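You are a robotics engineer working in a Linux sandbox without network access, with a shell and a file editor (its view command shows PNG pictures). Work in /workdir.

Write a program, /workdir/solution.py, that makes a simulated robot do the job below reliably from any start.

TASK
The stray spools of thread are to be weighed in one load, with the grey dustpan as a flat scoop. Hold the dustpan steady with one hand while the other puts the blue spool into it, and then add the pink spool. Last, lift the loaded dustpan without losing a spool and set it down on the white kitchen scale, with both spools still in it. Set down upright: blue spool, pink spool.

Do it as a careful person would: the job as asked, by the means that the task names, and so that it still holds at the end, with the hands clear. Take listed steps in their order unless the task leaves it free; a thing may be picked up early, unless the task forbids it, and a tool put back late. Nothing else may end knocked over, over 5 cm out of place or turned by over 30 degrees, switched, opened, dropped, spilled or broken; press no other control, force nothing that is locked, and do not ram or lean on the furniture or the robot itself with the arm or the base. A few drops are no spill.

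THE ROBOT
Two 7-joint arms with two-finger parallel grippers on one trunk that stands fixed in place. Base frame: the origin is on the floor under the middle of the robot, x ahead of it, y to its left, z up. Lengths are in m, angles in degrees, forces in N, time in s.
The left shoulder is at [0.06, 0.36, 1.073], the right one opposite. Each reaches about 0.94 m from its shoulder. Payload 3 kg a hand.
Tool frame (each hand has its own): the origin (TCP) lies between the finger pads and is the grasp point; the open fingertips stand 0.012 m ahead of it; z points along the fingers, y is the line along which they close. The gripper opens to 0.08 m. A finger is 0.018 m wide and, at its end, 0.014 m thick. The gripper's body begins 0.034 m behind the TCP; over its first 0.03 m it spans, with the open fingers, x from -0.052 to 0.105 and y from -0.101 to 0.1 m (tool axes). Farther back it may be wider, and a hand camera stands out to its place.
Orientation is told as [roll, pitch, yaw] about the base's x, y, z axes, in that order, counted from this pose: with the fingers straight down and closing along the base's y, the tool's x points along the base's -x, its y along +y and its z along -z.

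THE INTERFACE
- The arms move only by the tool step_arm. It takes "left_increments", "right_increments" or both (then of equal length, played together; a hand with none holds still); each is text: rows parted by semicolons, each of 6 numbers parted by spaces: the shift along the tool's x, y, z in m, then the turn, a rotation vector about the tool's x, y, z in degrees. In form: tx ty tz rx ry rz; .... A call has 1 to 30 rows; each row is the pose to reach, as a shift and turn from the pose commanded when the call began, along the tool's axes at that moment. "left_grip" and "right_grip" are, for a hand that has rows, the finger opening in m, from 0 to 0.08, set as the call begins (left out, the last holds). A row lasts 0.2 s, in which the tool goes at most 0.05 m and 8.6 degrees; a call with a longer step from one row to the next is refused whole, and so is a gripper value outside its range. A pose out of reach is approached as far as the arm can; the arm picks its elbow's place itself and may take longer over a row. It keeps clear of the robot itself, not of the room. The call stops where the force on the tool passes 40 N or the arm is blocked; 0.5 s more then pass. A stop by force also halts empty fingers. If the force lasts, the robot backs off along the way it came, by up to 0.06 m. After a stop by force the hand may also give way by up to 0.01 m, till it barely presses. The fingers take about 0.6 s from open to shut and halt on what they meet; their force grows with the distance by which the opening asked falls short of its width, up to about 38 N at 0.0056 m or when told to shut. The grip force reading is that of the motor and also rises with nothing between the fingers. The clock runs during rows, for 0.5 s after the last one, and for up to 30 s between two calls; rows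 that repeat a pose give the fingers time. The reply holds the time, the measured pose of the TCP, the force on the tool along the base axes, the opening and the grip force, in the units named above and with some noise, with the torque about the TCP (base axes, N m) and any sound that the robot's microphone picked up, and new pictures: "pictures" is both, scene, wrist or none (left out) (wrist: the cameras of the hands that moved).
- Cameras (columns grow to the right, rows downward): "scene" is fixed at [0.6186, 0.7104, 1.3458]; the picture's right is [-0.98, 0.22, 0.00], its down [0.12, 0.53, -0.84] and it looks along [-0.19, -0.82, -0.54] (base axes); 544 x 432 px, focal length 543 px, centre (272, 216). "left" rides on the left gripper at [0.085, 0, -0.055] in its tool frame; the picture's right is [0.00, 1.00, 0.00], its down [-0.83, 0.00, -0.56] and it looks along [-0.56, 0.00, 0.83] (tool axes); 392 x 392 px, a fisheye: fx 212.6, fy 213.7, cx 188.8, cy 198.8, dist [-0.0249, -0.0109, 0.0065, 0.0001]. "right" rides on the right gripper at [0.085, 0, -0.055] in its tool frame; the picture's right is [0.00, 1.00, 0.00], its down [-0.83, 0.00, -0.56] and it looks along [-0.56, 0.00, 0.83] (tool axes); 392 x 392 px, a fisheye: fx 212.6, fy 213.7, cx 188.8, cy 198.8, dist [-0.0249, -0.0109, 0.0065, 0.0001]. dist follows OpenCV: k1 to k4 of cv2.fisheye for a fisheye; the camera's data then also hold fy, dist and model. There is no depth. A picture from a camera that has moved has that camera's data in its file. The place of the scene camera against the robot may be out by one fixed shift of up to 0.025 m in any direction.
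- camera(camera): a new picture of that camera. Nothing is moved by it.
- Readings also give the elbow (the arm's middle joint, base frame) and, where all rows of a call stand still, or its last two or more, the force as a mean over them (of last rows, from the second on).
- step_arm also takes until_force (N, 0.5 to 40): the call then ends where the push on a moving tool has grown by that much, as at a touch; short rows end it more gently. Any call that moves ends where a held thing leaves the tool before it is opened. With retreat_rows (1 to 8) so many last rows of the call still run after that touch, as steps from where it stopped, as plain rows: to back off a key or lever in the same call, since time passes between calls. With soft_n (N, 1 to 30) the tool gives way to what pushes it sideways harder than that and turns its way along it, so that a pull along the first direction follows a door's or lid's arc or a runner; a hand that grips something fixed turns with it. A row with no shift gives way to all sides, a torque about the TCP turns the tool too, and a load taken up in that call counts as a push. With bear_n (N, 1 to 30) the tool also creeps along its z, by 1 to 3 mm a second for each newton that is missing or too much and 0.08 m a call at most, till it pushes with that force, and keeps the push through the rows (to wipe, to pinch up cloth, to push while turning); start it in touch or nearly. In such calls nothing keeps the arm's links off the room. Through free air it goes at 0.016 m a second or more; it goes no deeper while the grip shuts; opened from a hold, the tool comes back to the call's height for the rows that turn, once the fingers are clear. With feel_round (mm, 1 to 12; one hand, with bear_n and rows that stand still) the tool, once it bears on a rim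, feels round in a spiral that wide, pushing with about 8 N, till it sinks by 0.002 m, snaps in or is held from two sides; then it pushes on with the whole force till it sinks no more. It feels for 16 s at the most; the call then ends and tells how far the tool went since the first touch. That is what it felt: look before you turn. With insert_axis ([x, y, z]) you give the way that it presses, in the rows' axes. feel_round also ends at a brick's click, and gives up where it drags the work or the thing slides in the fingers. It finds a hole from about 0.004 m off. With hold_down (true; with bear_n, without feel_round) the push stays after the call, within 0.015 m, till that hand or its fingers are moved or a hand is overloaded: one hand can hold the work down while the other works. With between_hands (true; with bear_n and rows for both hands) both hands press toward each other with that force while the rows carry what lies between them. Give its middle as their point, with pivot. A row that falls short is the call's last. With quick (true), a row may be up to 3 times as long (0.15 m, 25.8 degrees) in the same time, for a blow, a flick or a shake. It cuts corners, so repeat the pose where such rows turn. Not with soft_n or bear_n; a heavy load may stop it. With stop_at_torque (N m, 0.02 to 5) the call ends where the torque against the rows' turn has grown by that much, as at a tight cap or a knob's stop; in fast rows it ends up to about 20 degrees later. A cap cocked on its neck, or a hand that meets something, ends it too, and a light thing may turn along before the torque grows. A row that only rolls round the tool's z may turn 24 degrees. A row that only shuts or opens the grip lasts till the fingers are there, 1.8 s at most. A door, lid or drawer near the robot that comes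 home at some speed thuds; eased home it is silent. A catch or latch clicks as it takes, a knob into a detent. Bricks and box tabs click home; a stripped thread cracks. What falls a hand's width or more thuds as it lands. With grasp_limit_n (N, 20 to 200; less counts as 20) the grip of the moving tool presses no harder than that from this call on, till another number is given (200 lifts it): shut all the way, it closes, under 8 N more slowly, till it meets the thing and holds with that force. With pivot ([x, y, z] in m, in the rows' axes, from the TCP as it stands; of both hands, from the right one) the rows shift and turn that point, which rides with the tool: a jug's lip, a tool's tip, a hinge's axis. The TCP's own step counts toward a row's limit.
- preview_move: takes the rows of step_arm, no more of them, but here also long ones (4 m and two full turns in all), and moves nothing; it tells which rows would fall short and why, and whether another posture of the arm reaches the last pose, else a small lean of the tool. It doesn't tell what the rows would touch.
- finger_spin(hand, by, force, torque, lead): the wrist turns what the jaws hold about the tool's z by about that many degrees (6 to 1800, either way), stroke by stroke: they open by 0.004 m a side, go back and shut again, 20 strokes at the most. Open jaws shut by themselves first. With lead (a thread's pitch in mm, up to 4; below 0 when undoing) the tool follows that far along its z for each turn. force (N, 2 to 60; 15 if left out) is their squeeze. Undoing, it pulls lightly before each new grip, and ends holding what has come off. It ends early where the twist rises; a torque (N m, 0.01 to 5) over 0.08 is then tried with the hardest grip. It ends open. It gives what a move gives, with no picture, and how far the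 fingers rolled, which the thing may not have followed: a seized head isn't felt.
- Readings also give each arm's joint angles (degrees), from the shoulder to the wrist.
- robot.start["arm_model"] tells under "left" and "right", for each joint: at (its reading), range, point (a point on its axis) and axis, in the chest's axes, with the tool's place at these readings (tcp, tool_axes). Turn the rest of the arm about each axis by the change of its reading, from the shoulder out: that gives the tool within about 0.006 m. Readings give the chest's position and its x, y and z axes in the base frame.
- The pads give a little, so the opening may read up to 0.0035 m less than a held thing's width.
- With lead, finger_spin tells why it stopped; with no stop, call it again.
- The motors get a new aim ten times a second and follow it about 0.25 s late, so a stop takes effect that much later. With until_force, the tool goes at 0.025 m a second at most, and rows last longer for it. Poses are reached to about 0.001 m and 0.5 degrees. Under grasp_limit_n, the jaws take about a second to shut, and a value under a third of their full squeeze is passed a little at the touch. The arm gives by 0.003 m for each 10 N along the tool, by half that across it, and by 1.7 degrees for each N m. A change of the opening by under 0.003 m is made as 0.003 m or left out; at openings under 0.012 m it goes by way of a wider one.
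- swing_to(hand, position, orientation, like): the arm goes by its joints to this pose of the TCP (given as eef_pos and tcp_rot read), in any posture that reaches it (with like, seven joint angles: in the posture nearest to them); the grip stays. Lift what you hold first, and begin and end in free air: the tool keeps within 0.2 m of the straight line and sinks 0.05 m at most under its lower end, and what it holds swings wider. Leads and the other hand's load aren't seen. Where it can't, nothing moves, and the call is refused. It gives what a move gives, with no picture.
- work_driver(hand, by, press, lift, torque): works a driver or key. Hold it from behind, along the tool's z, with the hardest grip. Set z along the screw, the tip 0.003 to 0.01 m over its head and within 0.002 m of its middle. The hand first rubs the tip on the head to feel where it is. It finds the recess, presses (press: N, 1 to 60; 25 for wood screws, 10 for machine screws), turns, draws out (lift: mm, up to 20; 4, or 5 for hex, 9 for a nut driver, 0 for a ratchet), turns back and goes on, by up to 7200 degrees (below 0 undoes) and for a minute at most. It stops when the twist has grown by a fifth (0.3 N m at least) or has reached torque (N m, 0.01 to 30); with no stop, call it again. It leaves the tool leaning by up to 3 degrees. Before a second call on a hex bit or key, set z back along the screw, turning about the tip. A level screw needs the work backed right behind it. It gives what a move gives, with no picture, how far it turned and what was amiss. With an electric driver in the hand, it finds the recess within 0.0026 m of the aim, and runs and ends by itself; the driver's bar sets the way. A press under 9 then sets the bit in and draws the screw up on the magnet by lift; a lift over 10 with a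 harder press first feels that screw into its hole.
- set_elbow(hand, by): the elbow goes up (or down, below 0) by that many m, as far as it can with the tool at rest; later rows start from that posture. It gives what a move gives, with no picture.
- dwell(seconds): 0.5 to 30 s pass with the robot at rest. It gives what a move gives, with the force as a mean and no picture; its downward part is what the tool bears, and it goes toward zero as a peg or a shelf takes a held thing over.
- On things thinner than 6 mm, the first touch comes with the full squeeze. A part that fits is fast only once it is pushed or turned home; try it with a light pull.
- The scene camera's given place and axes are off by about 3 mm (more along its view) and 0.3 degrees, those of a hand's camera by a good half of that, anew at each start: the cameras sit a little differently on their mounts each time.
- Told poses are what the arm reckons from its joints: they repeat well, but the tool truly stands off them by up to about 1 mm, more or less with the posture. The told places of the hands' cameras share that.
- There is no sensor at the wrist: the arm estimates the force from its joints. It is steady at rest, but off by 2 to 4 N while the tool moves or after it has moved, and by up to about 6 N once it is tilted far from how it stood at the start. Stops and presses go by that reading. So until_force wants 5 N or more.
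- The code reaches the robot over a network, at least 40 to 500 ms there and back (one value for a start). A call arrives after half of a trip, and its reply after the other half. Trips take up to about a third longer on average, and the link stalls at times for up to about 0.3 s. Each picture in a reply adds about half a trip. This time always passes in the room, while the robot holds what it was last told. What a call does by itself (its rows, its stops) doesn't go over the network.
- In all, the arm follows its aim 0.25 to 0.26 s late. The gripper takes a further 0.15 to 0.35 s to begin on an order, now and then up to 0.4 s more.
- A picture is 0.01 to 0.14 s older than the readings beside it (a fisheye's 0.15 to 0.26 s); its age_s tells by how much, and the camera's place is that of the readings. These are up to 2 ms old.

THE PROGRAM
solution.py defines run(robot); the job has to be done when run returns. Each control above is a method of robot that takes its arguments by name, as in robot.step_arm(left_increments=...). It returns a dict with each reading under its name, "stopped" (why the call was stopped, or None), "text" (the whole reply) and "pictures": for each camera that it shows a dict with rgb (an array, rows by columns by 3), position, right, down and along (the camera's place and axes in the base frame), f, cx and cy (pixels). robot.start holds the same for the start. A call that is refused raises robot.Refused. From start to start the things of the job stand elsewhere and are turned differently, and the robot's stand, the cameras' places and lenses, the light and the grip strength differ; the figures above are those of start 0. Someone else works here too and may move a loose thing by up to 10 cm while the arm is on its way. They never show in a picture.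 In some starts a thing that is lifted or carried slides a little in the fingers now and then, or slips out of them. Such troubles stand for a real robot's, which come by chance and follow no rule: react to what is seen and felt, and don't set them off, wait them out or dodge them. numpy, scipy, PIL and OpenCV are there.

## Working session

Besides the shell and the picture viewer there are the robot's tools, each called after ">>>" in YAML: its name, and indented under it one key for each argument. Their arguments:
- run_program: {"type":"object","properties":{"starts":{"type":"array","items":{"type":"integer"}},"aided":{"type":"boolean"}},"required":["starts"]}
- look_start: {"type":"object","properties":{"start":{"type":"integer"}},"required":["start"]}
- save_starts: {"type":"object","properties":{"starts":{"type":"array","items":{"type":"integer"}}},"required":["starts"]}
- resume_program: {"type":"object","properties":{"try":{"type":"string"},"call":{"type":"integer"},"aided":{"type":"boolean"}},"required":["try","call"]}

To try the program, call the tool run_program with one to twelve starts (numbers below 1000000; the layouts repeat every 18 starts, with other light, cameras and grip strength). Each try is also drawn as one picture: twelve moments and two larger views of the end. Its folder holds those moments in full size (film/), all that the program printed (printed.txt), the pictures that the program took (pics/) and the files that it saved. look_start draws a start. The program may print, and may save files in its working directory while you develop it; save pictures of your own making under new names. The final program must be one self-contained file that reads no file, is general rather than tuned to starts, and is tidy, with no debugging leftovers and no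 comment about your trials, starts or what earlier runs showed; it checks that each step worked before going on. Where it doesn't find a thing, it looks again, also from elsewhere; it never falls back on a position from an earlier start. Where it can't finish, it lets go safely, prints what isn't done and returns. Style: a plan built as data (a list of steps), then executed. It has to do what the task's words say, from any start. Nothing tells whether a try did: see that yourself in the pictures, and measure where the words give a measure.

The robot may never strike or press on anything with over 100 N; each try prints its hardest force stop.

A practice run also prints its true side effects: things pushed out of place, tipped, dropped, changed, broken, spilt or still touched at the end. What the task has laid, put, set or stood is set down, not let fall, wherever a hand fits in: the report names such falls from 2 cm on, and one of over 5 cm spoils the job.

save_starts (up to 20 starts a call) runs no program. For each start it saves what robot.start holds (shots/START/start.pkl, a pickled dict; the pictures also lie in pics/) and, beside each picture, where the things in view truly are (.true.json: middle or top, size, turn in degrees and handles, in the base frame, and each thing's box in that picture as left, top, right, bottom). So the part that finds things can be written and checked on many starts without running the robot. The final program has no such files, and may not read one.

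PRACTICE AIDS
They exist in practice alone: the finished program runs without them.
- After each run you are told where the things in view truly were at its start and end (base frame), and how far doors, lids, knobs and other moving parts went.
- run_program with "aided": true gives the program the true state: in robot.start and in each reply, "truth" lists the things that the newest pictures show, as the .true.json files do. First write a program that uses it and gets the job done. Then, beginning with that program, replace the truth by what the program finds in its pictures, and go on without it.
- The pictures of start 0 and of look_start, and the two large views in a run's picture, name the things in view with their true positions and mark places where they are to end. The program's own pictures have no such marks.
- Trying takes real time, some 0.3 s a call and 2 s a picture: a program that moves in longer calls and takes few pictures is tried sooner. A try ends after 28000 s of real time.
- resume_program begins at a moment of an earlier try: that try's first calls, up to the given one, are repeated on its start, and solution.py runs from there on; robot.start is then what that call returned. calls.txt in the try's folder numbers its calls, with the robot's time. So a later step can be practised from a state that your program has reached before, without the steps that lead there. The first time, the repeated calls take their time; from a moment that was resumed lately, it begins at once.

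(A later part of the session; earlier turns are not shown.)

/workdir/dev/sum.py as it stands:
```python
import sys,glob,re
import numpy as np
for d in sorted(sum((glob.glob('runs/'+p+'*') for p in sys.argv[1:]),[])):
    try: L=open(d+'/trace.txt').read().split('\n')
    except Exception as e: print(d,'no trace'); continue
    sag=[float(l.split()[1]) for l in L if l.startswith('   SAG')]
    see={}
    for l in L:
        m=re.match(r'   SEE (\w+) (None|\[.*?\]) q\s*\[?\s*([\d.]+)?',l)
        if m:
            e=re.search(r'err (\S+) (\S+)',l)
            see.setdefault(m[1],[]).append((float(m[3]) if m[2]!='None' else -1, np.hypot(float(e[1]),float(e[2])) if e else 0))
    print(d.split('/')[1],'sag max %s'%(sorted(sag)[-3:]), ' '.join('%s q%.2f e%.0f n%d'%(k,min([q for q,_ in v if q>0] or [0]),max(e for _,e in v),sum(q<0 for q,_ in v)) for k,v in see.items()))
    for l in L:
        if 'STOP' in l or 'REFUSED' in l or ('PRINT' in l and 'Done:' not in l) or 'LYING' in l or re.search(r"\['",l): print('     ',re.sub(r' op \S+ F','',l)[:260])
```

>>> run_program:
  starts: [50,51,52,53,54,55,56,57,58,59,60,61]
  aided: true

```text
start 50: the program ran to its end; ended at 156 s after 108 calls; force stops 0; side effects: none; picture: runs/025_start50/film.png
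truly, at the start (base frame, m): dustpan middle [0.43, 0.258, 0.772], turned -90.0 degrees; thread spool middle [0.548, 0.011, 0.761], turned 77.0 degrees; dustpan top [0.43, 0.22, 0.745], turned -90.0 degrees; thread spool middle [0.393, -0.245, 0.761], turned -23.0 degrees; kitchen scale pan top [0.713, -0.22, 0.758], turned -90.0 degrees; kitchen scale tare button middle [0.613, -0.285, 0.759], slid to -0.0 (shut 0.0, open 0.002); kitchen scale middle [0.695, -0.22, 0.749], turned -90.0 degrees; flat poly bag middle [0.772, 0.081, 0.742], its own corners [[0.586, 0.204, 0.744], [0.595, -0.055, 0.747], [0.968, -0.043, 0.74], [0.959, 0.217, 0.741]], 100% lying open; lint roller middle [0.671, 0.473, 0.763], turned -69.0 degrees
truly, at the end (base frame, m): dustpan middle [0.692, -0.193, 0.79], turned -5.0 degrees; thread spool middle [0.76, -0.156, 0.783], turned -177.0 degrees; dustpan top [0.73, -0.196, 0.763], turned -5.0 degrees; thread spool middle [0.755, -0.237, 0.783], turned 93.0 degrees; kitchen scale pan top [0.713, -0.22, 0.758], turned -90.0 degrees; kitchen scale tare button middle [0.613, -0.285, 0.759], slid to -0.0 (shut 0.0, open 0.002); kitchen scale middle [0.695, -0.22, 0.749], turned -90.0 degrees; lint roller middle [0.671, 0.473, 0.763], turned -69.0 degrees; lot card middle [0.885, -0.18, 0.741], turned -93.0 degrees; flat poly bag middle [0.772, 0.081, 0.742], its own corners [[0.586, 0.204, 0.744], [0.595, -0.055, 0.747], [0.968, -0.043, 0.74], [0.959, 0.217, 0.74]], 100% lying open; sticky roll middle [0.751, 0.503, 0.763], turned to -0.0 degrees (shut 0.0, open 360.0); ink pad middle [0.975, -0.335, 0.748], turned -90.0 degrees
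truly, parts that move: kitchen scale tare button slides from 0 (shut) to 2 (open) mm: -0 at the start, -0 to -0 on the way, -0 at the end; sticky roll turns from 0 (shut) to 360 (open) degrees: -0 at the start, -0 to -0 on the way, -0 at the end
Done: the dustpan is on the scale with both spools upright in it.

start 51: the program ran to its end; ended at 177 s after 117 calls; force stops 0; side effects: none; picture: runs/025_start51/film.png
truly, at the start (base frame, m): dustpan middle [0.43, 0.308, 0.772], turned -90.0 degrees; thread spool middle [0.375, -0.056, 0.761], turned -38.0 degrees; dustpan top [0.43, 0.27, 0.745], turned -90.0 degrees; thread spool middle [0.524, -0.067, 0.761], turned -164.0 degrees; kitchen scale pan top [0.713, -0.17, 0.758], turned -90.0 degrees; kitchen scale tare button middle [0.613, -0.235, 0.759], slid to -0.0 (shut 0.0, open 0.002); kitchen scale middle [0.695, -0.17, 0.749], turned -90.0 degrees; flat poly bag middle [0.773, 0.13, 0.742], its own corners [[0.586, 0.254, 0.744], [0.595, -0.005, 0.747], [0.968, 0.007, 0.74], [0.959, 0.267, 0.741]], 100% lying open; lint roller middle [0.672, 0.523, 0.763], turned -69.0 degrees; lot card middle [0.885, -0.13, 0.741], turned -93.0 degrees; sticky roll middle [0.752, 0.553, 0.763], turned to -0.0 degrees (shut 0.0, open 360.0)
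truly, at the end (base frame, m): dustpan middle [0.689, -0.169, 0.79], turned -5.0 degrees; thread spool middle [0.758, -0.135, 0.783], turned -3.0 degrees; dustpan top [0.727, -0.173, 0.763], turned -5.0 degrees; thread spool middle [0.752, -0.214, 0.783], turned -80.0 degrees; kitchen scale pan top [0.713, -0.17, 0.758], turned -90.0 degrees; kitchen scale tare button middle [0.613, -0.235, 0.759], slid to -0.0 (shut 0.0, open 0.002); kitchen scale middle [0.695, -0.17, 0.749], turned -90.0 degrees; lint roller middle [0.672, 0.523, 0.763], turned -69.0 degrees; lot card middle [0.885, -0.13, 0.741], turned -93.0 degrees; flat poly bag middle [0.772, 0.13, 0.742], its own corners [[0.586, 0.254, 0.744], [0.595, -0.005, 0.747], [0.968, 0.007, 0.74], [0.959, 0.267, 0.74]], 100% lying open; ink pad middle [0.975, -0.285, 0.748], turned -90.0 degrees; sticky roll middle [0.752, 0.553, 0.763], turned to -0.0 degrees (shut 0.0, open 360.0)
truly, parts that move: kitchen scale tare button slides from 0 (shut) to 2 (open) mm: -0 at the start, -0 to -0 on the way, -0 at the end; sticky roll turns from 0 (shut) to 360 (open) degrees: -0 at the start, -0 to -0 on the way, -0 at the end
The dustpan slid in the fingers; gripping it anew.
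Done: the dustpan is on the scale with both spools upright in it.

start 52: the program ran to its end; ended at 162 s after 105 calls; force stops 0; side effects: none; picture: runs/025_start52/film.png
truly, at the start (base frame, m): dustpan middle [0.48, 0.258, 0.772], turned -90.0 degrees; thread spool middle [0.555, -0.244, 0.761], turned 133.0 degrees; dustpan top [0.48, 0.22, 0.745], turned -90.0 degrees; thread spool middle [0.401, -0.24, 0.761], turned 55.0 degrees; kitchen scale pan top [0.763, -0.22, 0.758], turned -90.0 degrees; kitchen scale tare button middle [0.663, -0.285, 0.759], slid to -0.0 (shut 0.0, open 0.002); kitchen scale middle [0.745, -0.22, 0.749], turned -90.0 degrees; lint roller middle [0.721, 0.473, 0.763], turned -69.0 degrees; flat poly bag middle [0.822, 0.081, 0.742], its own corners [[0.636, 0.204, 0.744], [0.645, -0.055, 0.747], [1.018, -0.043, 0.74], [1.009, 0.217, 0.741]], 100% lying open
truly, at the end (base frame, m): dustpan middle [0.739, -0.159, 0.79], turned -40.0 degrees; thread spool middle [0.818, -0.172, 0.783], turned -139.0 degrees; dustpan top [0.768, -0.184, 0.763], turned -40.0 degrees; thread spool middle [0.768, -0.231, 0.783], turned 44.0 degrees; kitchen scale pan top [0.763, -0.22, 0.758], turned -90.0 degrees; kitchen scale tare button middle [0.663, -0.285, 0.759], slid to -0.0 (shut 0.0, open 0.002); kitchen scale middle [0.745, -0.22, 0.749], turned -90.0 degrees; lot card middle [0.935, -0.18, 0.741], turned -93.0 degrees; lint roller middle [0.721, 0.473, 0.763], turned -69.0 degrees; flat poly bag middle [0.822, 0.081, 0.742], its own corners [[0.636, 0.204, 0.744], [0.645, -0.055, 0.747], [1.018, -0.043, 0.74], [1.009, 0.217, 0.74]], 100% lying open; ink pad middle [1.025, -0.335, 0.748], turned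 -90.0 degrees
truly, parts that move: kitchen scale tare button slides from 0 (shut) to 2 (open) mm: -0 at the start, -0 to -0 on the way, -0 at the end; sticky roll turns from 0 (shut) to 360 (open) degrees: -0 at the start, -0 to -0 on the way, -0 at the end
Done: the dustpan is on the scale with both spools upright in it.

start 53: the program ran to its end; ended at 182 s after 110 calls; force stops 0; side effects: none; picture: runs/025_start53/film.png
truly, at the start (base frame, m): dustpan middle [0.43, 0.308, 0.772], turned -90.0 degrees; thread spool middle [0.434, -0.003, 0.761], turned -144.0 degrees; dustpan top [0.43, 0.27, 0.745], turned -90.0 degrees; thread spool middle [0.473, -0.206, 0.761], turned -26.0 degrees; kitchen scale pan top [0.713, -0.17, 0.758], turned -90.0 degrees; kitchen scale tare button middle [0.613, -0.235, 0.759], slid to -0.0 (shut 0.0, open 0.002); kitchen scale middle [0.695, -0.17, 0.749], turned -90.0 degrees; flat poly bag middle [0.773, 0.13, 0.742], its own corners [[0.586, 0.254, 0.744], [0.595, -0.005, 0.747], [0.968, 0.007, 0.74], [0.959, 0.267, 0.741]], 100% lying open; lot card middle [0.885, -0.13, 0.741], turned -93.0 degrees; ink pad middle [0.975, -0.285, 0.748], turned -90.0 degrees; lint roller middle [0.672, 0.523, 0.763], turned -69.0 degrees
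truly, at the end (base frame, m): dustpan middle [0.689, -0.168, 0.79], turned -5.0 degrees; thread spool middle [0.758, -0.131, 0.783], turned -50.0 degrees; dustpan top [0.727, -0.171, 0.763], turned -5.0 degrees; thread spool middle [0.755, -0.211, 0.783], turned 94.0 degrees; kitchen scale pan top [0.713, -0.17, 0.758], turned -90.0 degrees; kitchen scale tare button middle [0.613, -0.235, 0.759], slid to -0.0 (shut 0.0, open 0.002); kitchen scale middle [0.695, -0.17, 0.749], turned -90.0 degrees; lint roller middle [0.672, 0.523, 0.763], turned -69.0 degrees; lot card middle [0.885, -0.13, 0.741], turned -93.0 degrees; flat poly bag middle [0.773, 0.13, 0.742], its own corners [[0.586, 0.254, 0.744], [0.595, -0.005, 0.747], [0.968, 0.007, 0.74], [0.959, 0.267, 0.741]], 100% lying open; ink pad middle [0.975, -0.285, 0.748], turned -90.0 degrees; sticky roll middle [0.752, 0.553, 0.763], turned to -0.0 degrees (shut 0.0, open 360.0)
truly, parts that move: kitchen scale tare button slides from 0 (shut) to 2 (open) mm: -0 at the start, -0 to -0 on the way, -0 at the end; sticky roll turns from 0 (shut) to 360 (open) degrees: -0 at the start, -0 to -0 on the way, -0 at the end
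Done: the dustpan is on the scale with both spools upright in it.

start 54: the program ran to its end; ended at 165 s after 106 calls; force stops 0; side effects: none; picture: runs/025_start54/film.png
truly, at the start (base frame, m): dustpan middle [0.461, 0.139, 0.772], turned -100.0 degrees; thread spool middle [0.522, -0.195, 0.761], turned -81.0 degrees; dustpan top [0.454, 0.102, 0.745], turned -100.0 degrees; thread spool middle [0.508, -0.309, 0.761], turned -24.0 degrees; kitchen scale pan top [0.763, -0.22, 0.758], turned -90.0 degrees; kitchen scale tare button middle [0.663, -0.285, 0.759], slid to -0.0 (shut 0.0, open 0.002); flat poly bag middle [0.822, 0.081, 0.742], its own corners [[0.636, 0.204, 0.744], [0.645, -0.055, 0.747], [1.018, -0.043, 0.74], [1.009, 0.217, 0.741]], 100% lying open; kitchen scale middle [0.745, -0.22, 0.749], turned -90.0 degrees
truly, at the end (base frame, m): dustpan middle [0.741, -0.155, 0.79], turned -45.0 degrees; thread spool middle [0.819, -0.174, 0.783], turned 1.0 degrees; dustpan top [0.768, -0.181, 0.763], turned -45.0 degrees; thread spool middle [0.764, -0.231, 0.783], turned 90.0 degrees; kitchen scale pan top [0.763, -0.22, 0.758], turned -90.0 degrees; kitchen scale tare button middle [0.663, -0.285, 0.759], slid to -0.0 (shut 0.0, open 0.002); kitchen scale middle [0.745, -0.22, 0.749], turned -90.0 degrees; lot card middle [0.935, -0.18, 0.741], turned -93.0 degrees; lint roller middle [0.721, 0.473, 0.763], turned -69.0 degrees; flat poly bag middle [0.822, 0.081, 0.742], its own corners [[0.636, 0.204, 0.744], [0.645, -0.055, 0.747], [1.018, -0.043, 0.74], [1.009, 0.217, 0.74]], 100% lying open; ink pad middle [1.025, -0.335, 0.748], turned -90.0 degrees
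truly, parts that move: kitchen scale tare button slides from 0 (shut) to 2 (open) mm: -0 at the start, -0 to -0 on the way, -0 at the end; sticky roll turns from 0 (shut) to 360 (open) degrees: -0 at the start, -0 to -0 on the way, -0 at the end
Done: the dustpan is on the scale with both spools upright in it.

start 55: the program ran to its end; ended at 174 s after 112 calls; force stops 0; side effects: none; picture: runs/025_start55/film.png
truly, at the start (base frame, m): dustpan middle [0.383, 0.324, 0.772], turned -89.0 degrees; thread spool middle [0.45, -0.178, 0.761], turned -48.0 degrees; dustpan top [0.384, 0.286, 0.745], turned -89.0 degrees; thread spool middle [0.34, -0.008, 0.761], turned -179.0 degrees; kitchen scale pan top [0.713, -0.17, 0.758], turned -90.0 degrees; kitchen scale tare button middle [0.613, -0.235, 0.759], slid to -0.0 (shut 0.0, open 0.002); kitchen scale middle [0.695, -0.17, 0.749], turned -90.0 degrees; lint roller middle [0.672, 0.523, 0.763], turned -69.0 degrees; flat poly bag middle [0.773, 0.13, 0.742], its own corners [[0.586, 0.254, 0.744], [0.595, -0.005, 0.747], [0.968, 0.007, 0.74], [0.959, 0.267, 0.741]], 100% lying open
truly, at the end (base frame, m): dustpan middle [0.689, -0.174, 0.79], turned -5.0 degrees; thread spool middle [0.764, -0.138, 0.784], turned 68.0 degrees; dustpan top [0.727, -0.177, 0.763], turned -5.0 degrees; thread spool middle [0.756, -0.218, 0.783], turned -162.0 degrees; kitchen scale pan top [0.713, -0.17, 0.758], turned -90.0 degrees; kitchen scale tare button middle [0.613, -0.235, 0.759], slid to -0.0 (shut 0.0, open 0.002); kitchen scale middle [0.695, -0.17, 0.749], turned -90.0 degrees; lint roller middle [0.672, 0.523, 0.763], turned -69.0 degrees; lot card middle [0.885, -0.13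, 0.741], turned -93.0 degrees; flat poly bag middle [0.773, 0.13, 0.742], its own corners [[0.586, 0.254, 0.744], [0.595, -0.005, 0.747], [0.968, 0.007, 0.74], [0.959, 0.267, 0.741]], 100% lying open; ink pad middle [0.975, -0.285, 0.748], turned -90.0 degrees; sticky roll middle [0.752, 0.553, 0.763], turned to -0.0 degrees (shut 0.0, open 360.0)
truly, parts that move: kitchen scale tare button slides from 0 (shut) to 2 (open) mm: -0 at the start, -0 to -0 on the way, -0 at the end; sticky roll turns from 0 (shut) to 360 (open) degrees: -0 at the start, -0 to -0 on the way, -0 at the end
Done: the dustpan is on the scale with both spools upright in it.

start 56: the program ran to its end; ended at 158 s after 109 calls; force stops 0; side effects: none; picture: runs/025_start56/film.png
truly, at the start (base frame, m): dustpan middle [0.48, 0.258, 0.772], turned -90.0 degrees; thread spool middle [0.468, -0.03, 0.761], turned 57.0 degrees; dustpan top [0.48, 0.22, 0.745], turned -90.0 degrees; thread spool middle [0.49, -0.223, 0.761], turned -109.0 degrees; kitchen scale pan top [0.763, -0.22, 0.758], turned -90.0 degrees; kitchen scale tare button middle [0.663, -0.285, 0.759], slid to -0.0 (shut 0.0, open 0.002); kitchen scale middle [0.745, -0.22, 0.749], turned -90.0 degrees; lint roller middle [0.722, 0.473, 0.763], turned -69.0 degrees
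truly, at the end (base frame, m): dustpan middle [0.742, -0.153, 0.79], turned -45.0 degrees; thread spool middle [0.817, -0.171, 0.783], turned 107.0 degrees; dustpan top [0.769, -0.18, 0.763], turned -45.0 degrees; thread spool middle [0.759, -0.228, 0.783], turned -27.0 degrees; kitchen scale pan top [0.763, -0.22, 0.758], turned -90.0 degrees; kitchen scale tare button middle [0.663, -0.285, 0.759], slid to -0.0 (shut 0.0, open 0.002); kitchen scale middle [0.745, -0.22, 0.749], turned -90.0 degrees; lot card middle [0.935, -0.18, 0.741], turned -93.0 degrees; lint roller middle [0.722, 0.473, 0.763], turned -69.0 degrees; flat poly bag middle [0.822, 0.08, 0.742], its own corners [[0.636, 0.204, 0.744], [0.645, -0.055, 0.747], [1.018, -0.043, 0.74], [1.009, 0.217, 0.74]], 100% lying open; ink pad middle [1.025, -0.335, 0.748], turned -90.0 degrees
truly, parts that move: kitchen scale tare button slides from 0 (shut) to 2 (open) mm: -0 at the start, -0 to -0 on the way, -0 at the end; sticky roll turns from 0 (shut) to 360 (open) degrees: -0 at the start, -0 to -0 on the way, -0 at the end
Done: the dustpan is on the scale with both spools upright in it.

start 57: the program ran to its end; ended at 184 s after 106 calls; force stops 0; side effects: none; picture: runs/025_start57/film.png
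truly, at the start (base frame, m): dustpan middle [0.48, 0.258, 0.772], turned -90.0 degrees; thread spool middle [0.471, -0.249, 0.761], turned 109.0 degrees; dustpan top [0.48, 0.22, 0.745], turned -90.0 degrees; thread spool middle [0.383, -0.092, 0.761], turned -165.0 degrees; kitchen scale pan top [0.763, -0.22, 0.758], turned -90.0 degrees; kitchen scale tare button middle [0.663, -0.285, 0.759], slid to -0.0 (shut 0.0, open 0.002); kitchen scale middle [0.745, -0.22, 0.749], turned -90.0 degrees; lint roller middle [0.721, 0.473, 0.763], turned -69.0 degrees; flat poly bag middle [0.822, 0.081, 0.742], its own corners [[0.636, 0.204, 0.744], [0.645, -0.055, 0.747], [1.018, -0.043, 0.74], [1.009, 0.217, 0.741]], 100% lying open
truly, at the end (base frame, m): dustpan middle [0.744, -0.15, 0.79], turned -50.0 degrees; thread spool middle [0.817, -0.174, 0.783], turned 178.0 degrees; dustpan top [0.768, -0.179, 0.763], turned -50.0 degrees; thread spool middle [0.757, -0.227, 0.783], turned -125.0 degrees; kitchen scale pan top [0.763, -0.22, 0.758], turned -90.0 degrees; kitchen scale tare button middle [0.663, -0.285, 0.759], slid to -0.0 (shut 0.0, open 0.002); kitchen scale middle [0.745, -0.22, 0.749], turned -90.0 degrees; lot card middle [0.935, -0.18, 0.741], turned -93.0 degrees; lint roller middle [0.721, 0.473, 0.763], turned -69.0 degrees; flat poly bag middle [0.822, 0.081, 0.742], its own corners [[0.636, 0.204, 0.744], [0.645, -0.055, 0.747], [1.018, -0.043, 0.74], [1.009, 0.217, 0.74]], 100% lying open; ink pad middle [1.025, -0.335, 0.748], turned -90.0 degrees
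truly, parts that move: kitchen scale tare button slides from 0 (shut) to 2 (open) mm: -0 at the start, -0 to -0 on the way, -0 at the end; sticky roll turns from 0 (shut) to 360 (open) degrees: -0 at the start, -0 to -0 on the way, -0 at the end
Done: the dustpan is on the scale with both spools upright in it.

start 58: the program ran to its end; ended at 155 s after 110 calls; force stops 0; side effects: none; picture: runs/025_start58/film.png
truly, at the start (base frame, m): dustpan middle [0.43, 0.308, 0.772], turned -90.0 degrees; thread spool middle [0.405, 0.046, 0.761], turned -172.0 degrees; dustpan top [0.43, 0.27, 0.745], turned -90.0 degrees; thread spool middle [0.459, -0.191, 0.761], turned -168.0 degrees; kitchen scale pan top [0.713, -0.17, 0.758], turned -90.0 degrees; kitchen scale tare button middle [0.613, -0.235, 0.759], slid to -0.0 (shut 0.0, open 0.002); kitchen scale middle [0.695, -0.17, 0.749], turned -90.0 degrees; lint roller middle [0.672, 0.523, 0.763], turned -69.0 degrees; flat poly bag middle [0.773, 0.13, 0.742], its own corners [[0.586, 0.254, 0.744], [0.595, -0.005, 0.747], [0.968, 0.007, 0.74], [0.959, 0.267, 0.741]], 100% lying open; sticky roll middle [0.752, 0.553, 0.763], turned to -0.0 degrees (shut 0.0, open 360.0); lot card middle [0.885, -0.13, 0.741], turned -93.0 degrees; ink pad middle [0.975, -0.285, 0.748], turned -90.0 degrees
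truly, at the end (base frame, m): dustpan middle [0.691, -0.166, 0.79], turned -5.0 degrees; thread spool middle [0.761, -0.131, 0.783], turned -68.0 degrees; dustpan top [0.728, -0.169, 0.763], turned -5.0 degrees; thread spool middle [0.756, -0.211, 0.783], turned -43.0 degrees; kitchen scale pan top [0.713, -0.17, 0.758], turned -90.0 degrees; kitchen scale tare button middle [0.613, -0.235, 0.759], slid to -0.0 (shut 0.0, open 0.002); kitchen scale middle [0.695, -0.17, 0.749], turned -90.0 degrees; lint roller middle [0.672, 0.523, 0.763], turned -69.0 degrees; lot card middle [0.885, -0.13, 0.741], turned -93.0 degrees; flat poly bag middle [0.773, 0.13, 0.742], its own corners [[0.586, 0.254, 0.744], [0.595, -0.005, 0.747], [0.968, 0.007, 0.74], [0.959, 0.267, 0.741]], 100% lying open; ink pad middle [0.975, -0.285, 0.748], turned -90.0 degrees; sticky roll middle [0.752, 0.553, 0.763], turned to -0.0 degrees (shut 0.0, open 360.0)
truly, parts that move: kitchen scale tare button slides from 0 (shut) to 2 (open) mm: -0 at the start, -0 to -0 on the way, -0 at the end; sticky roll turns from 0 (shut) to 360 (open) degrees: -0 at the start, -0 to -0 on the way, -0 at the end
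Done: the dustpan is on the scale with both spools upright in it.

start 59: the program ran to its end; ended at 311 s after 198 calls; force stops 0; side effects: none; picture: runs/025_start59/film.png
truly, at the start (base frame, m): dustpan middle [0.4, 0.344, 0.772], turned -92.0 degrees; thread spool middle [0.392, 0.115, 0.761], turned 155.0 degrees; dustpan top [0.399, 0.306, 0.745], turned -92.0 degrees; thread spool middle [0.556, -0.044, 0.761], turned 9.0 degrees; kitchen scale pan top [0.713, -0.27, 0.758], turned -90.0 degrees; lint roller middle [0.671, 0.423, 0.763], turned -69.0 degrees; sticky roll middle [0.751, 0.453, 0.763], turned to -0.0 degrees (shut 0.0, open 360.0); kitchen scale middle [0.695, -0.27, 0.749], turned -90.0 degrees; kitchen scale tare button middle [0.613, -0.335, 0.759], slid to -0.0 (shut 0.0, open 0.002); flat poly bag middle [0.772, 0.031, 0.742], its own corners [[0.586, 0.154, 0.744], [0.595, -0.105, 0.747], [0.968, -0.093, 0.74], [0.959, 0.167, 0.741]], 100% lying open; lot card middle [0.885, -0.23, 0.741], turned -93.0 degrees
truly, at the end (base frame, m): dustpan middle [0.691, -0.212, 0.79], turned -40.0 degrees; thread spool middle [0.775, -0.221, 0.783], turned -127.0 degrees; dustpan top [0.72, -0.237, 0.763], turned -40.0 degrees; thread spool middle [0.713, -0.283, 0.783], turned 96.0 degrees; kitchen scale pan top [0.713, -0.27, 0.758], turned -90.0 degrees; kitchen scale tare button middle [0.613, -0.335, 0.759], slid to -0.0 (shut 0.0, open 0.002); kitchen scale middle [0.695, -0.27, 0.749], turned -90.0 degrees; lot card middle [0.885, -0.23, 0.741], turned -93.0 degrees; lint roller middle [0.671, 0.423, 0.763], turned -69.0 degrees; flat poly bag middle [0.772, 0.031, 0.742], its own corners [[0.586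, 0.154, 0.744], [0.595, -0.105, 0.747], [0.968, -0.093, 0.74], [0.959, 0.167, 0.74]], 100% lying open; sticky roll middle [0.751, 0.453, 0.763], turned to -0.0 degrees (shut 0.0, open 360.0); ink pad middle [0.975, -0.385, 0.748], turned -90.0 degrees
truly, parts that move: sticky roll turns from 0 (shut) to 360 (open) degrees: -0 at the start, -0 to -0 on the way, -0 at the end; kitchen scale tare button slides from 0 (shut) to 2 (open) mm: -0 at the start, -0 to -0 on the way, -0 at the end
Trouble: the left hand is empty but should hold the dustpan.
Trouble: the left hand is empty but should hold the dustpan.
Trouble: the left hand is empty but should hold the dustpan.
Done: the dustpan is on the scale with both spools upright in it.

start 60: the program ran to its end; ended at 161 s after 109 calls; force stops 0; side effects: none; picture: runs/025_start60/film.png
truly, at the start (base frame, m): dustpan middle [0.38, 0.308, 0.772], turned -90.0 degrees; thread spool middle [0.414, 0.031, 0.761], turned 117.0 degrees; dustpan top [0.38, 0.27, 0.745], turned -90.0 degrees; thread spool middle [0.273, -0.053, 0.761], turned 1.0 degrees; kitchen scale pan top [0.663, -0.17, 0.758], turned -90.0 degrees; lint roller middle [0.621, 0.523, 0.763], turned -69.0 degrees; sticky roll middle [0.701, 0.553, 0.763], turned to -0.0 degrees (shut 0.0, open 360.0); kitchen scale tare button middle [0.563, -0.235, 0.759], slid to -0.0 (shut 0.0, open 0.002); flat poly bag middle [0.722, 0.131, 0.742], its own corners [[0.536, 0.254, 0.744], [0.545, -0.005, 0.747], [0.918, 0.007, 0.74], [0.909, 0.267, 0.741]], 100% lying open; kitchen scale middle [0.645, -0.17, 0.749], turned -90.0 degrees
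truly, at the end (base frame, m): dustpan middle [0.635, -0.172, 0.79], turned -5.0 degrees; thread spool middle [0.706, -0.136, 0.783], turned -147.0 degrees; dustpan top [0.673, -0.175, 0.763], turned -5.0 degrees; thread spool middle [0.701, -0.216, 0.783], turned 16.0 degrees; kitchen scale pan top [0.663, -0.17, 0.758], turned -90.0 degrees; kitchen scale tare button middle [0.563, -0.235, 0.759], slid to -0.0 (shut 0.0, open 0.002); kitchen scale middle [0.645, -0.17, 0.749], turned -90.0 degrees; lint roller middle [0.621, 0.523, 0.763], turned -69.0 degrees; lot card middle [0.835, -0.13, 0.741], turned -93.0 degrees; sticky roll middle [0.701, 0.553, 0.763], turned to -0.0 degrees (shut 0.0, open 360.0); flat poly bag middle [0.722, 0.131, 0.742], its own corners [[0.536, 0.254, 0.744], [0.545, -0.005, 0.747], [0.918, 0.007, 0.74], [0.909, 0.267, 0.741]], 100% lying open; ink pad middle [0.925, -0.285, 0.748], turned -90.0 degrees
truly, parts that move: sticky roll turns from 0 (shut) to 360 (open) degrees: -0 at the start, -0 to -0 on the way, -0 at the end; kitchen scale tare button slides from 0 (shut) to 2 (open) mm: -0 at the start, -0 to -0 on the way, -0 at the end
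Done: the dustpan is on the scale with both spools upright in it.

start 61: the program ran to its end; ended at 174 s after 118 calls; force stops 0; side effects: none; picture: runs/025_start61/film.png
truly, at the start (base frame, m): dustpan middle [0.48, 0.258, 0.772], turned -90.0 degrees; thread spool middle [0.458, -0.016, 0.761], turned 2.0 degrees; dustpan top [0.48, 0.22, 0.745], turned -90.0 degrees; thread spool middle [0.553, -0.291, 0.761], turned 24.0 degrees; kitchen scale pan top [0.763, -0.22, 0.758], turned -90.0 degrees; kitchen scale tare button middle [0.663, -0.285, 0.759], slid to -0.0 (shut 0.0, open 0.002); kitchen scale middle [0.745, -0.22, 0.749], turned -90.0 degrees; lint roller middle [0.721, 0.473, 0.763], turned -69.0 degrees; sticky roll middle [0.801, 0.503, 0.763], turned to -0.0 degrees (shut 0.0, open 360.0); flat poly bag middle [0.822, 0.081, 0.742], its own corners [[0.636, 0.204, 0.744], [0.645, -0.055, 0.747], [1.018, -0.043, 0.74], [1.009, 0.217, 0.741]], 100% lying open; lot card middle [0.935, -0.18, 0.741], turned -93.0 degrees
truly, at the end (base frame, m): dustpan middle [0.738, -0.161, 0.79], turned -40.0 degrees; thread spool middle [0.817, -0.171, 0.783], turned 63.0 degrees; dustpan top [0.767, -0.185, 0.763], turned -40.0 degrees; thread spool middle [0.766, -0.232, 0.783], turned 155.0 degrees; kitchen scale pan top [0.763, -0.22, 0.758], turned -90.0 degrees; kitchen scale tare button middle [0.663, -0.285, 0.759], slid to -0.0 (shut 0.0, open 0.002); kitchen scale middle [0.745, -0.22, 0.749], turned -90.0 degrees; lot card middle [0.935, -0.18, 0.741], turned -93.0 degrees; lint roller middle [0.721, 0.473, 0.763], turned -69.0 degrees; flat poly bag middle [0.822, 0.081, 0.742], its own corners [[0.636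, 0.204, 0.744], [0.645, -0.055, 0.747], [1.018, -0.043, 0.74], [1.009, 0.217, 0.74]], 100% lying open; ink pad middle [1.025, -0.335, 0.748], turned -90.0 degrees
truly, parts that move: kitchen scale tare button slides from 0 (shut) to 2 (open) mm: -0 at the start, -0 to -0 on the way, -0 at the end; sticky roll turns from 0 (shut) to 360 (open) degrees: -0 at the start, -0 to -0 on the way, -0 at the end
The dustpan slid in the fingers; gripping it anew.
Done: the dustpan is on the scale with both spools upright in it.
```

```bash
cd /workdir; python dev/sum.py 025 | grep -v "by as mu" | cut -c1-200; grep -B7 "is empty" runs/025_start59/trace.txt | grep -E "close_on|carry|SAG" | cut -c1-150; grep -h -o "finger_force[^,]*" runs/025_start59/*.txt | sort | uniq -c | sort -rn | head -3
```

```text
025_start50 sag max [0.0063, 0.0065, 0.0067] pan q0.76 e6 n0 scale q0.47 e2 n0 blue q0.48 e5 n0 pink q0.35 e4 n0
025_start51 sag max [0.0035, 0.0036, 0.0259] pan q0.79 e3 n0 scale q0.47 e3 n0 blue q0.41 e4 n0 pink q0.47 e2 n0
      PRINT The dustpan slid in the fingers; gripping it anew.
025_start52 sag max [0.0032, 0.0034, 0.0036] pan q0.78 e4 n0 scale q0.61 e3 n0 blue q0.52 e4 n0 pink q0.41 e2 n1
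025_start53 sag max [0.0052, 0.0053, 0.0055] pan q0.80 e4 n0 scale q0.45 e5 n0 blue q0.49 e6 n0 pink q0.51 e3 n0
025_start54 sag max [0.0015, 0.0018, 0.0024] pan q0.81 e4 n0 scale q0.63 e1 n0 blue q0.56 e4 n0 pink q0.48 e1 n0
025_start55 sag max [0.0033, 0.0034, 0.0034] pan q0.78 e4 n0 scale q0.44 e6 n0 blue q0.51 e6 n0 pink q0.52 e5 n0
025_start56 sag max [0.0028, 0.0031, 0.0044] pan q0.70 e4 n0 scale q0.63 e3 n0 blue q0.31 e4 n0 pink q0.44 e4 n2
025_start57 sag max [0.0037, 0.0037, 0.0038] pan q0.70 e2 n0 scale q0.64 e2 n0 blue q0.42 e3 n2 pink q0.42 e3 n0
025_start58 sag max [0.004, 0.0042, 0.0045] pan q0.79 e4 n0 scale q0.45 e3 n0 blue q0.56 e6 n0 pink q0.55 e7 n0
025_start59 sag max [0.0028, 0.0029, 0.0041] pan q0.83 e4 n0 scale q0.65 e3 n0 blue q0.31 e7 n0 pink q0.34 e5 n0
      56 t=95.0 weigh/move_pan/fly_pan/carry/move l [0.4025, 0.3949, 0.8157] [0.0, -2.8, -92.9] [0.5, 2.0, -0.8] q [22, 4, -24, 164, 20, 13, -115] STOP stopped in row 11 (left hand): the held thing le
      PRINT Trouble: the left hand is empty but should hold the dustpan.
      89 t=149.2 weigh/move_pan/fly_pan/carry/move l [0.4238, 0.3407, 0.8169] [0.0, -3.0, -88.7] [0.1, 2.7, 0.8] q [6, 5, -1, 162, 14, 13, -98] STOP stopped in row 6 (left hand): the held thing left t
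      PRINT Trouble: the left hand is empty but should hold the dustpan.
      124 t=206.7 weigh/move_pan/fly_pan/carry/move l [0.4543, 0.2727, 0.8165] [-0.1, -3.4, -82.9] [0.6, 2.5, 0.1] q [15, 10, -1, 155, 14, 14, -82] STOP stopped in row 6 (left hand): the held thing le
      PRINT Trouble: the left hand is empty but should hold the dustpan.
025_start60 sag max [0.0043, 0.0044, 0.0047] pan q0.85 e8 n0 scale q0.49 e6 n0 blue q0.51 e7 n0 pink q0.40 e6 n0
025_start61 sag max [0.008, 0.008, 0.0267] pan q0.81 e5 n0 scale q0.62 e4 n0 blue q0.50 e5 n0 pink q0.42 e3 n2
      PRINT The dustpan slid in the fingers; gripping it anew.
54 t=92.0 weigh/move_pan/grip_to_lift/close_on/grip l [0.4023, 0.3947, 0.7734] [0.0, -3.0, -93.0] op 0.0220 F [-0.4, 2.8, 2.2] q [12, 15, -9, 160, 45,
56 t=95.0 weigh/move_pan/fly_pan/carry/move l [0.4025, 0.3949, 0.8157] [0.0, -2.8, -92.9] op 0.0000 F [0.5, 2.0, -0.8] q [22, 4, -24, 164, 20, 13, -11
85 t=145.1 weigh/move_pan/fly_pan/carry/move l [0.4016, 0.3913, 0.8161] [0.1, -3.3, -93.8] op 0.0220 F [0.3, 0.8, -2.1] q [0, 3, -3, 165, 16, 12, -113
   SAG 0.0029 ([0.398, 0.336, 0.815], 0)
87 t=147.2 weigh/move_pan/fly_pan/carry/move l [0.4132, 0.3659, 0.8158] [0.0, -2.9, -91.7] op 0.0220 F [-0.1, 3.5, -2.3] q [3, 4, -2, 164, 14, 12, -10
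   SAG 0.0013 ([0.412, 0.311, 0.815], 0)
89 t=149.2 weigh/move_pan/fly_pan/carry/move l [0.4238, 0.3407, 0.8169] [0.0, -3.0, -88.7] op 0.0000 F [0.1, 2.7, 0.8] q [6, 5, -1, 162, 14, 13, -98] 
120 t=202.1 weigh/move_pan/fly_pan/carry/move l [0.4308, 0.3227, 0.8154] [0.0, -3.2, -87.8] op 0.0220 F [-0.7, 1.7, -2.4] q [10, 6, -2, 160, 15, 13, -
   SAG 0.002 ([0.433, 0.268, 0.815], 1)
122 t=204.5 weigh/move_pan/fly_pan/carry/move l [0.4428, 0.2961, 0.8166] [0.3, -2.8, -85.4] op 0.0220 F [0.7, 1.1, -3.0] q [13, 8, -2, 158, 13, 13, -8
   SAG 0.0028 ([0.447, 0.242, 0.816], 0)
124 t=206.7 weigh/move_pan/fly_pan/carry/move l [0.4543, 0.2727, 0.8165] [-0.1, -3.4, -82.9] op 0.0000 F [0.6, 2.5, 0.1] q [15, 10, -1, 155, 14, 14, -
```

View /workdir/runs/025_start57/film.png

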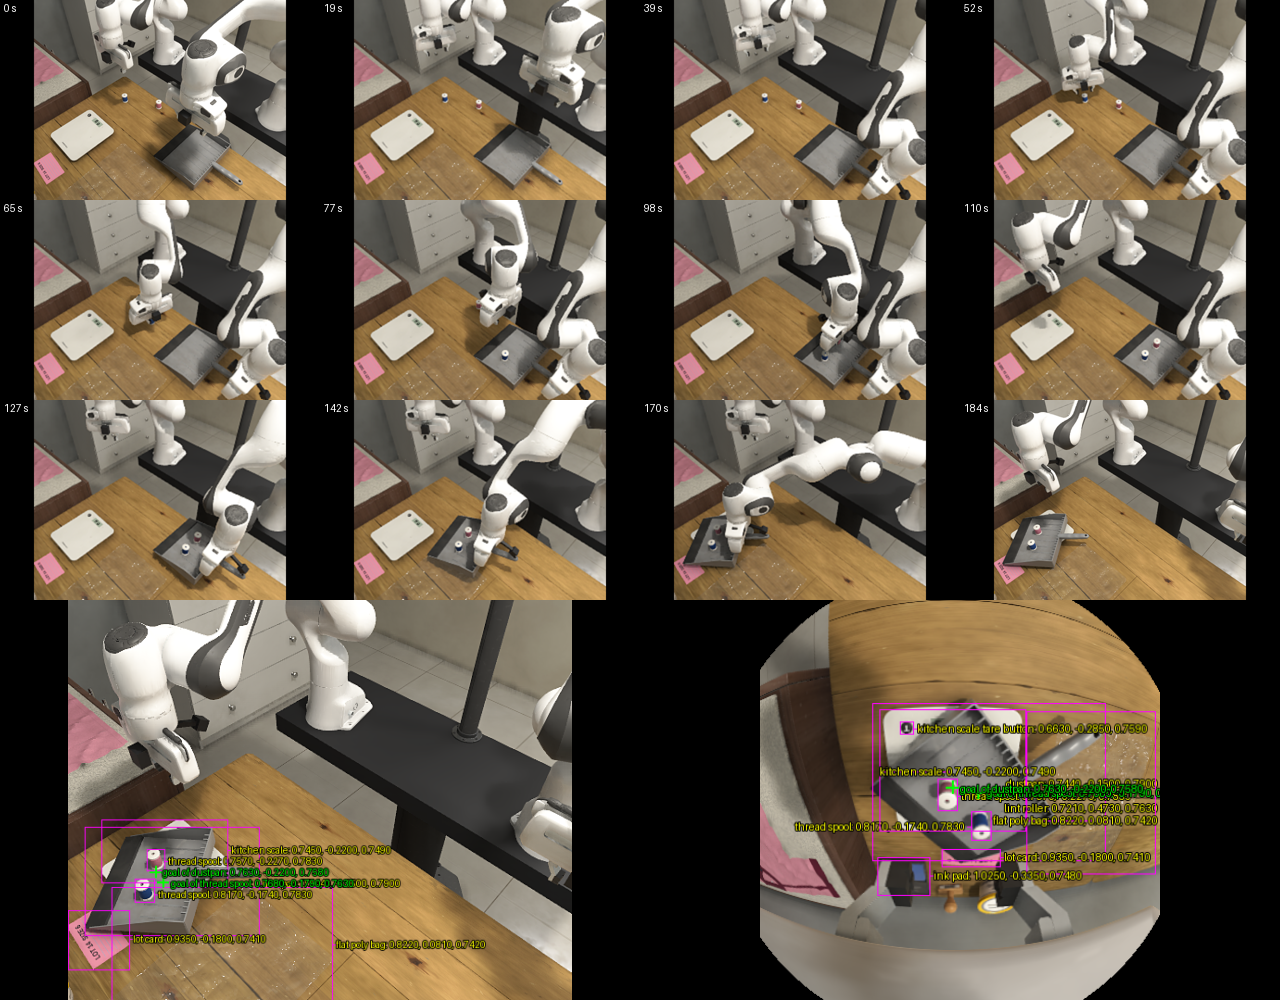

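```bash
cd /workdir; cat dev/build.sh; wc -l dev/*.py solution.py
```

```text
#!/bin/bash
cd /workdir; cat dev/s1_geom.py dev/s2_see.py dev/s3_arms.py dev/s4_job.py > dev/final.py
if [ "$1" = final ]; then cp dev/final.py solution.py; else cat dev/final.py $2 dev/wrap.py > solution.py; fi
python -c "import ast;ast.parse(open('solution.py').read())"; wc -l solution.py
    36 dev/base.py
    42 dev/cam.py
    33 dev/cs.py
    20 dev/drop.py
    35 dev/drop2.py
    35 dev/drop3.py
    15 dev/ds.py
    20 dev/e1.py
    27 dev/e2.py
    34 dev/e3.py
    20 dev/e4.py
    21 dev/e5.py
    15 dev/e6.py
     6 dev/edit.py
  1213 dev/final.py
  1017 dev/final_v1.py
  1165 dev/final_v2.py
  1211 dev/final_v3.py
   147 dev/lib2.py
    13 dev/mont.py
    22 dev/ov.py
   112 dev/p1.py
    71 dev/p1lib.py
    76 dev/p2.py
   213 dev/s1_geom.py
   307 dev/s2_see.py
   140 dev/s3_arms.py
   553 dev/s4_job.py
    15 dev/sum.py
    12 dev/t1.py
     7 dev/t10.py
     6 dev/t11.py
    19 dev/t12.py
    23 dev/t13.py
    23 dev/t14.py
    19 dev/t15.py
    17 dev/t16.py
    21 dev/t17.py
    18 dev/t18.py
    10 dev/t19.py
    21 dev/t2.py
    13 dev/t20.py
    25 dev/t3.py
    15 dev/t3b.py
    25 dev/t4.py
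    16 dev/t5.py
    11 dev/t6.py
    26 dev/t7.py
    25 dev/t8.py
    18 dev/t9.py
    23 dev/tl.py
    11 dev/weak.py
    56 dev/wrap.py
     9 dev/x1.py
  1269 solution.py
  8372 total
```

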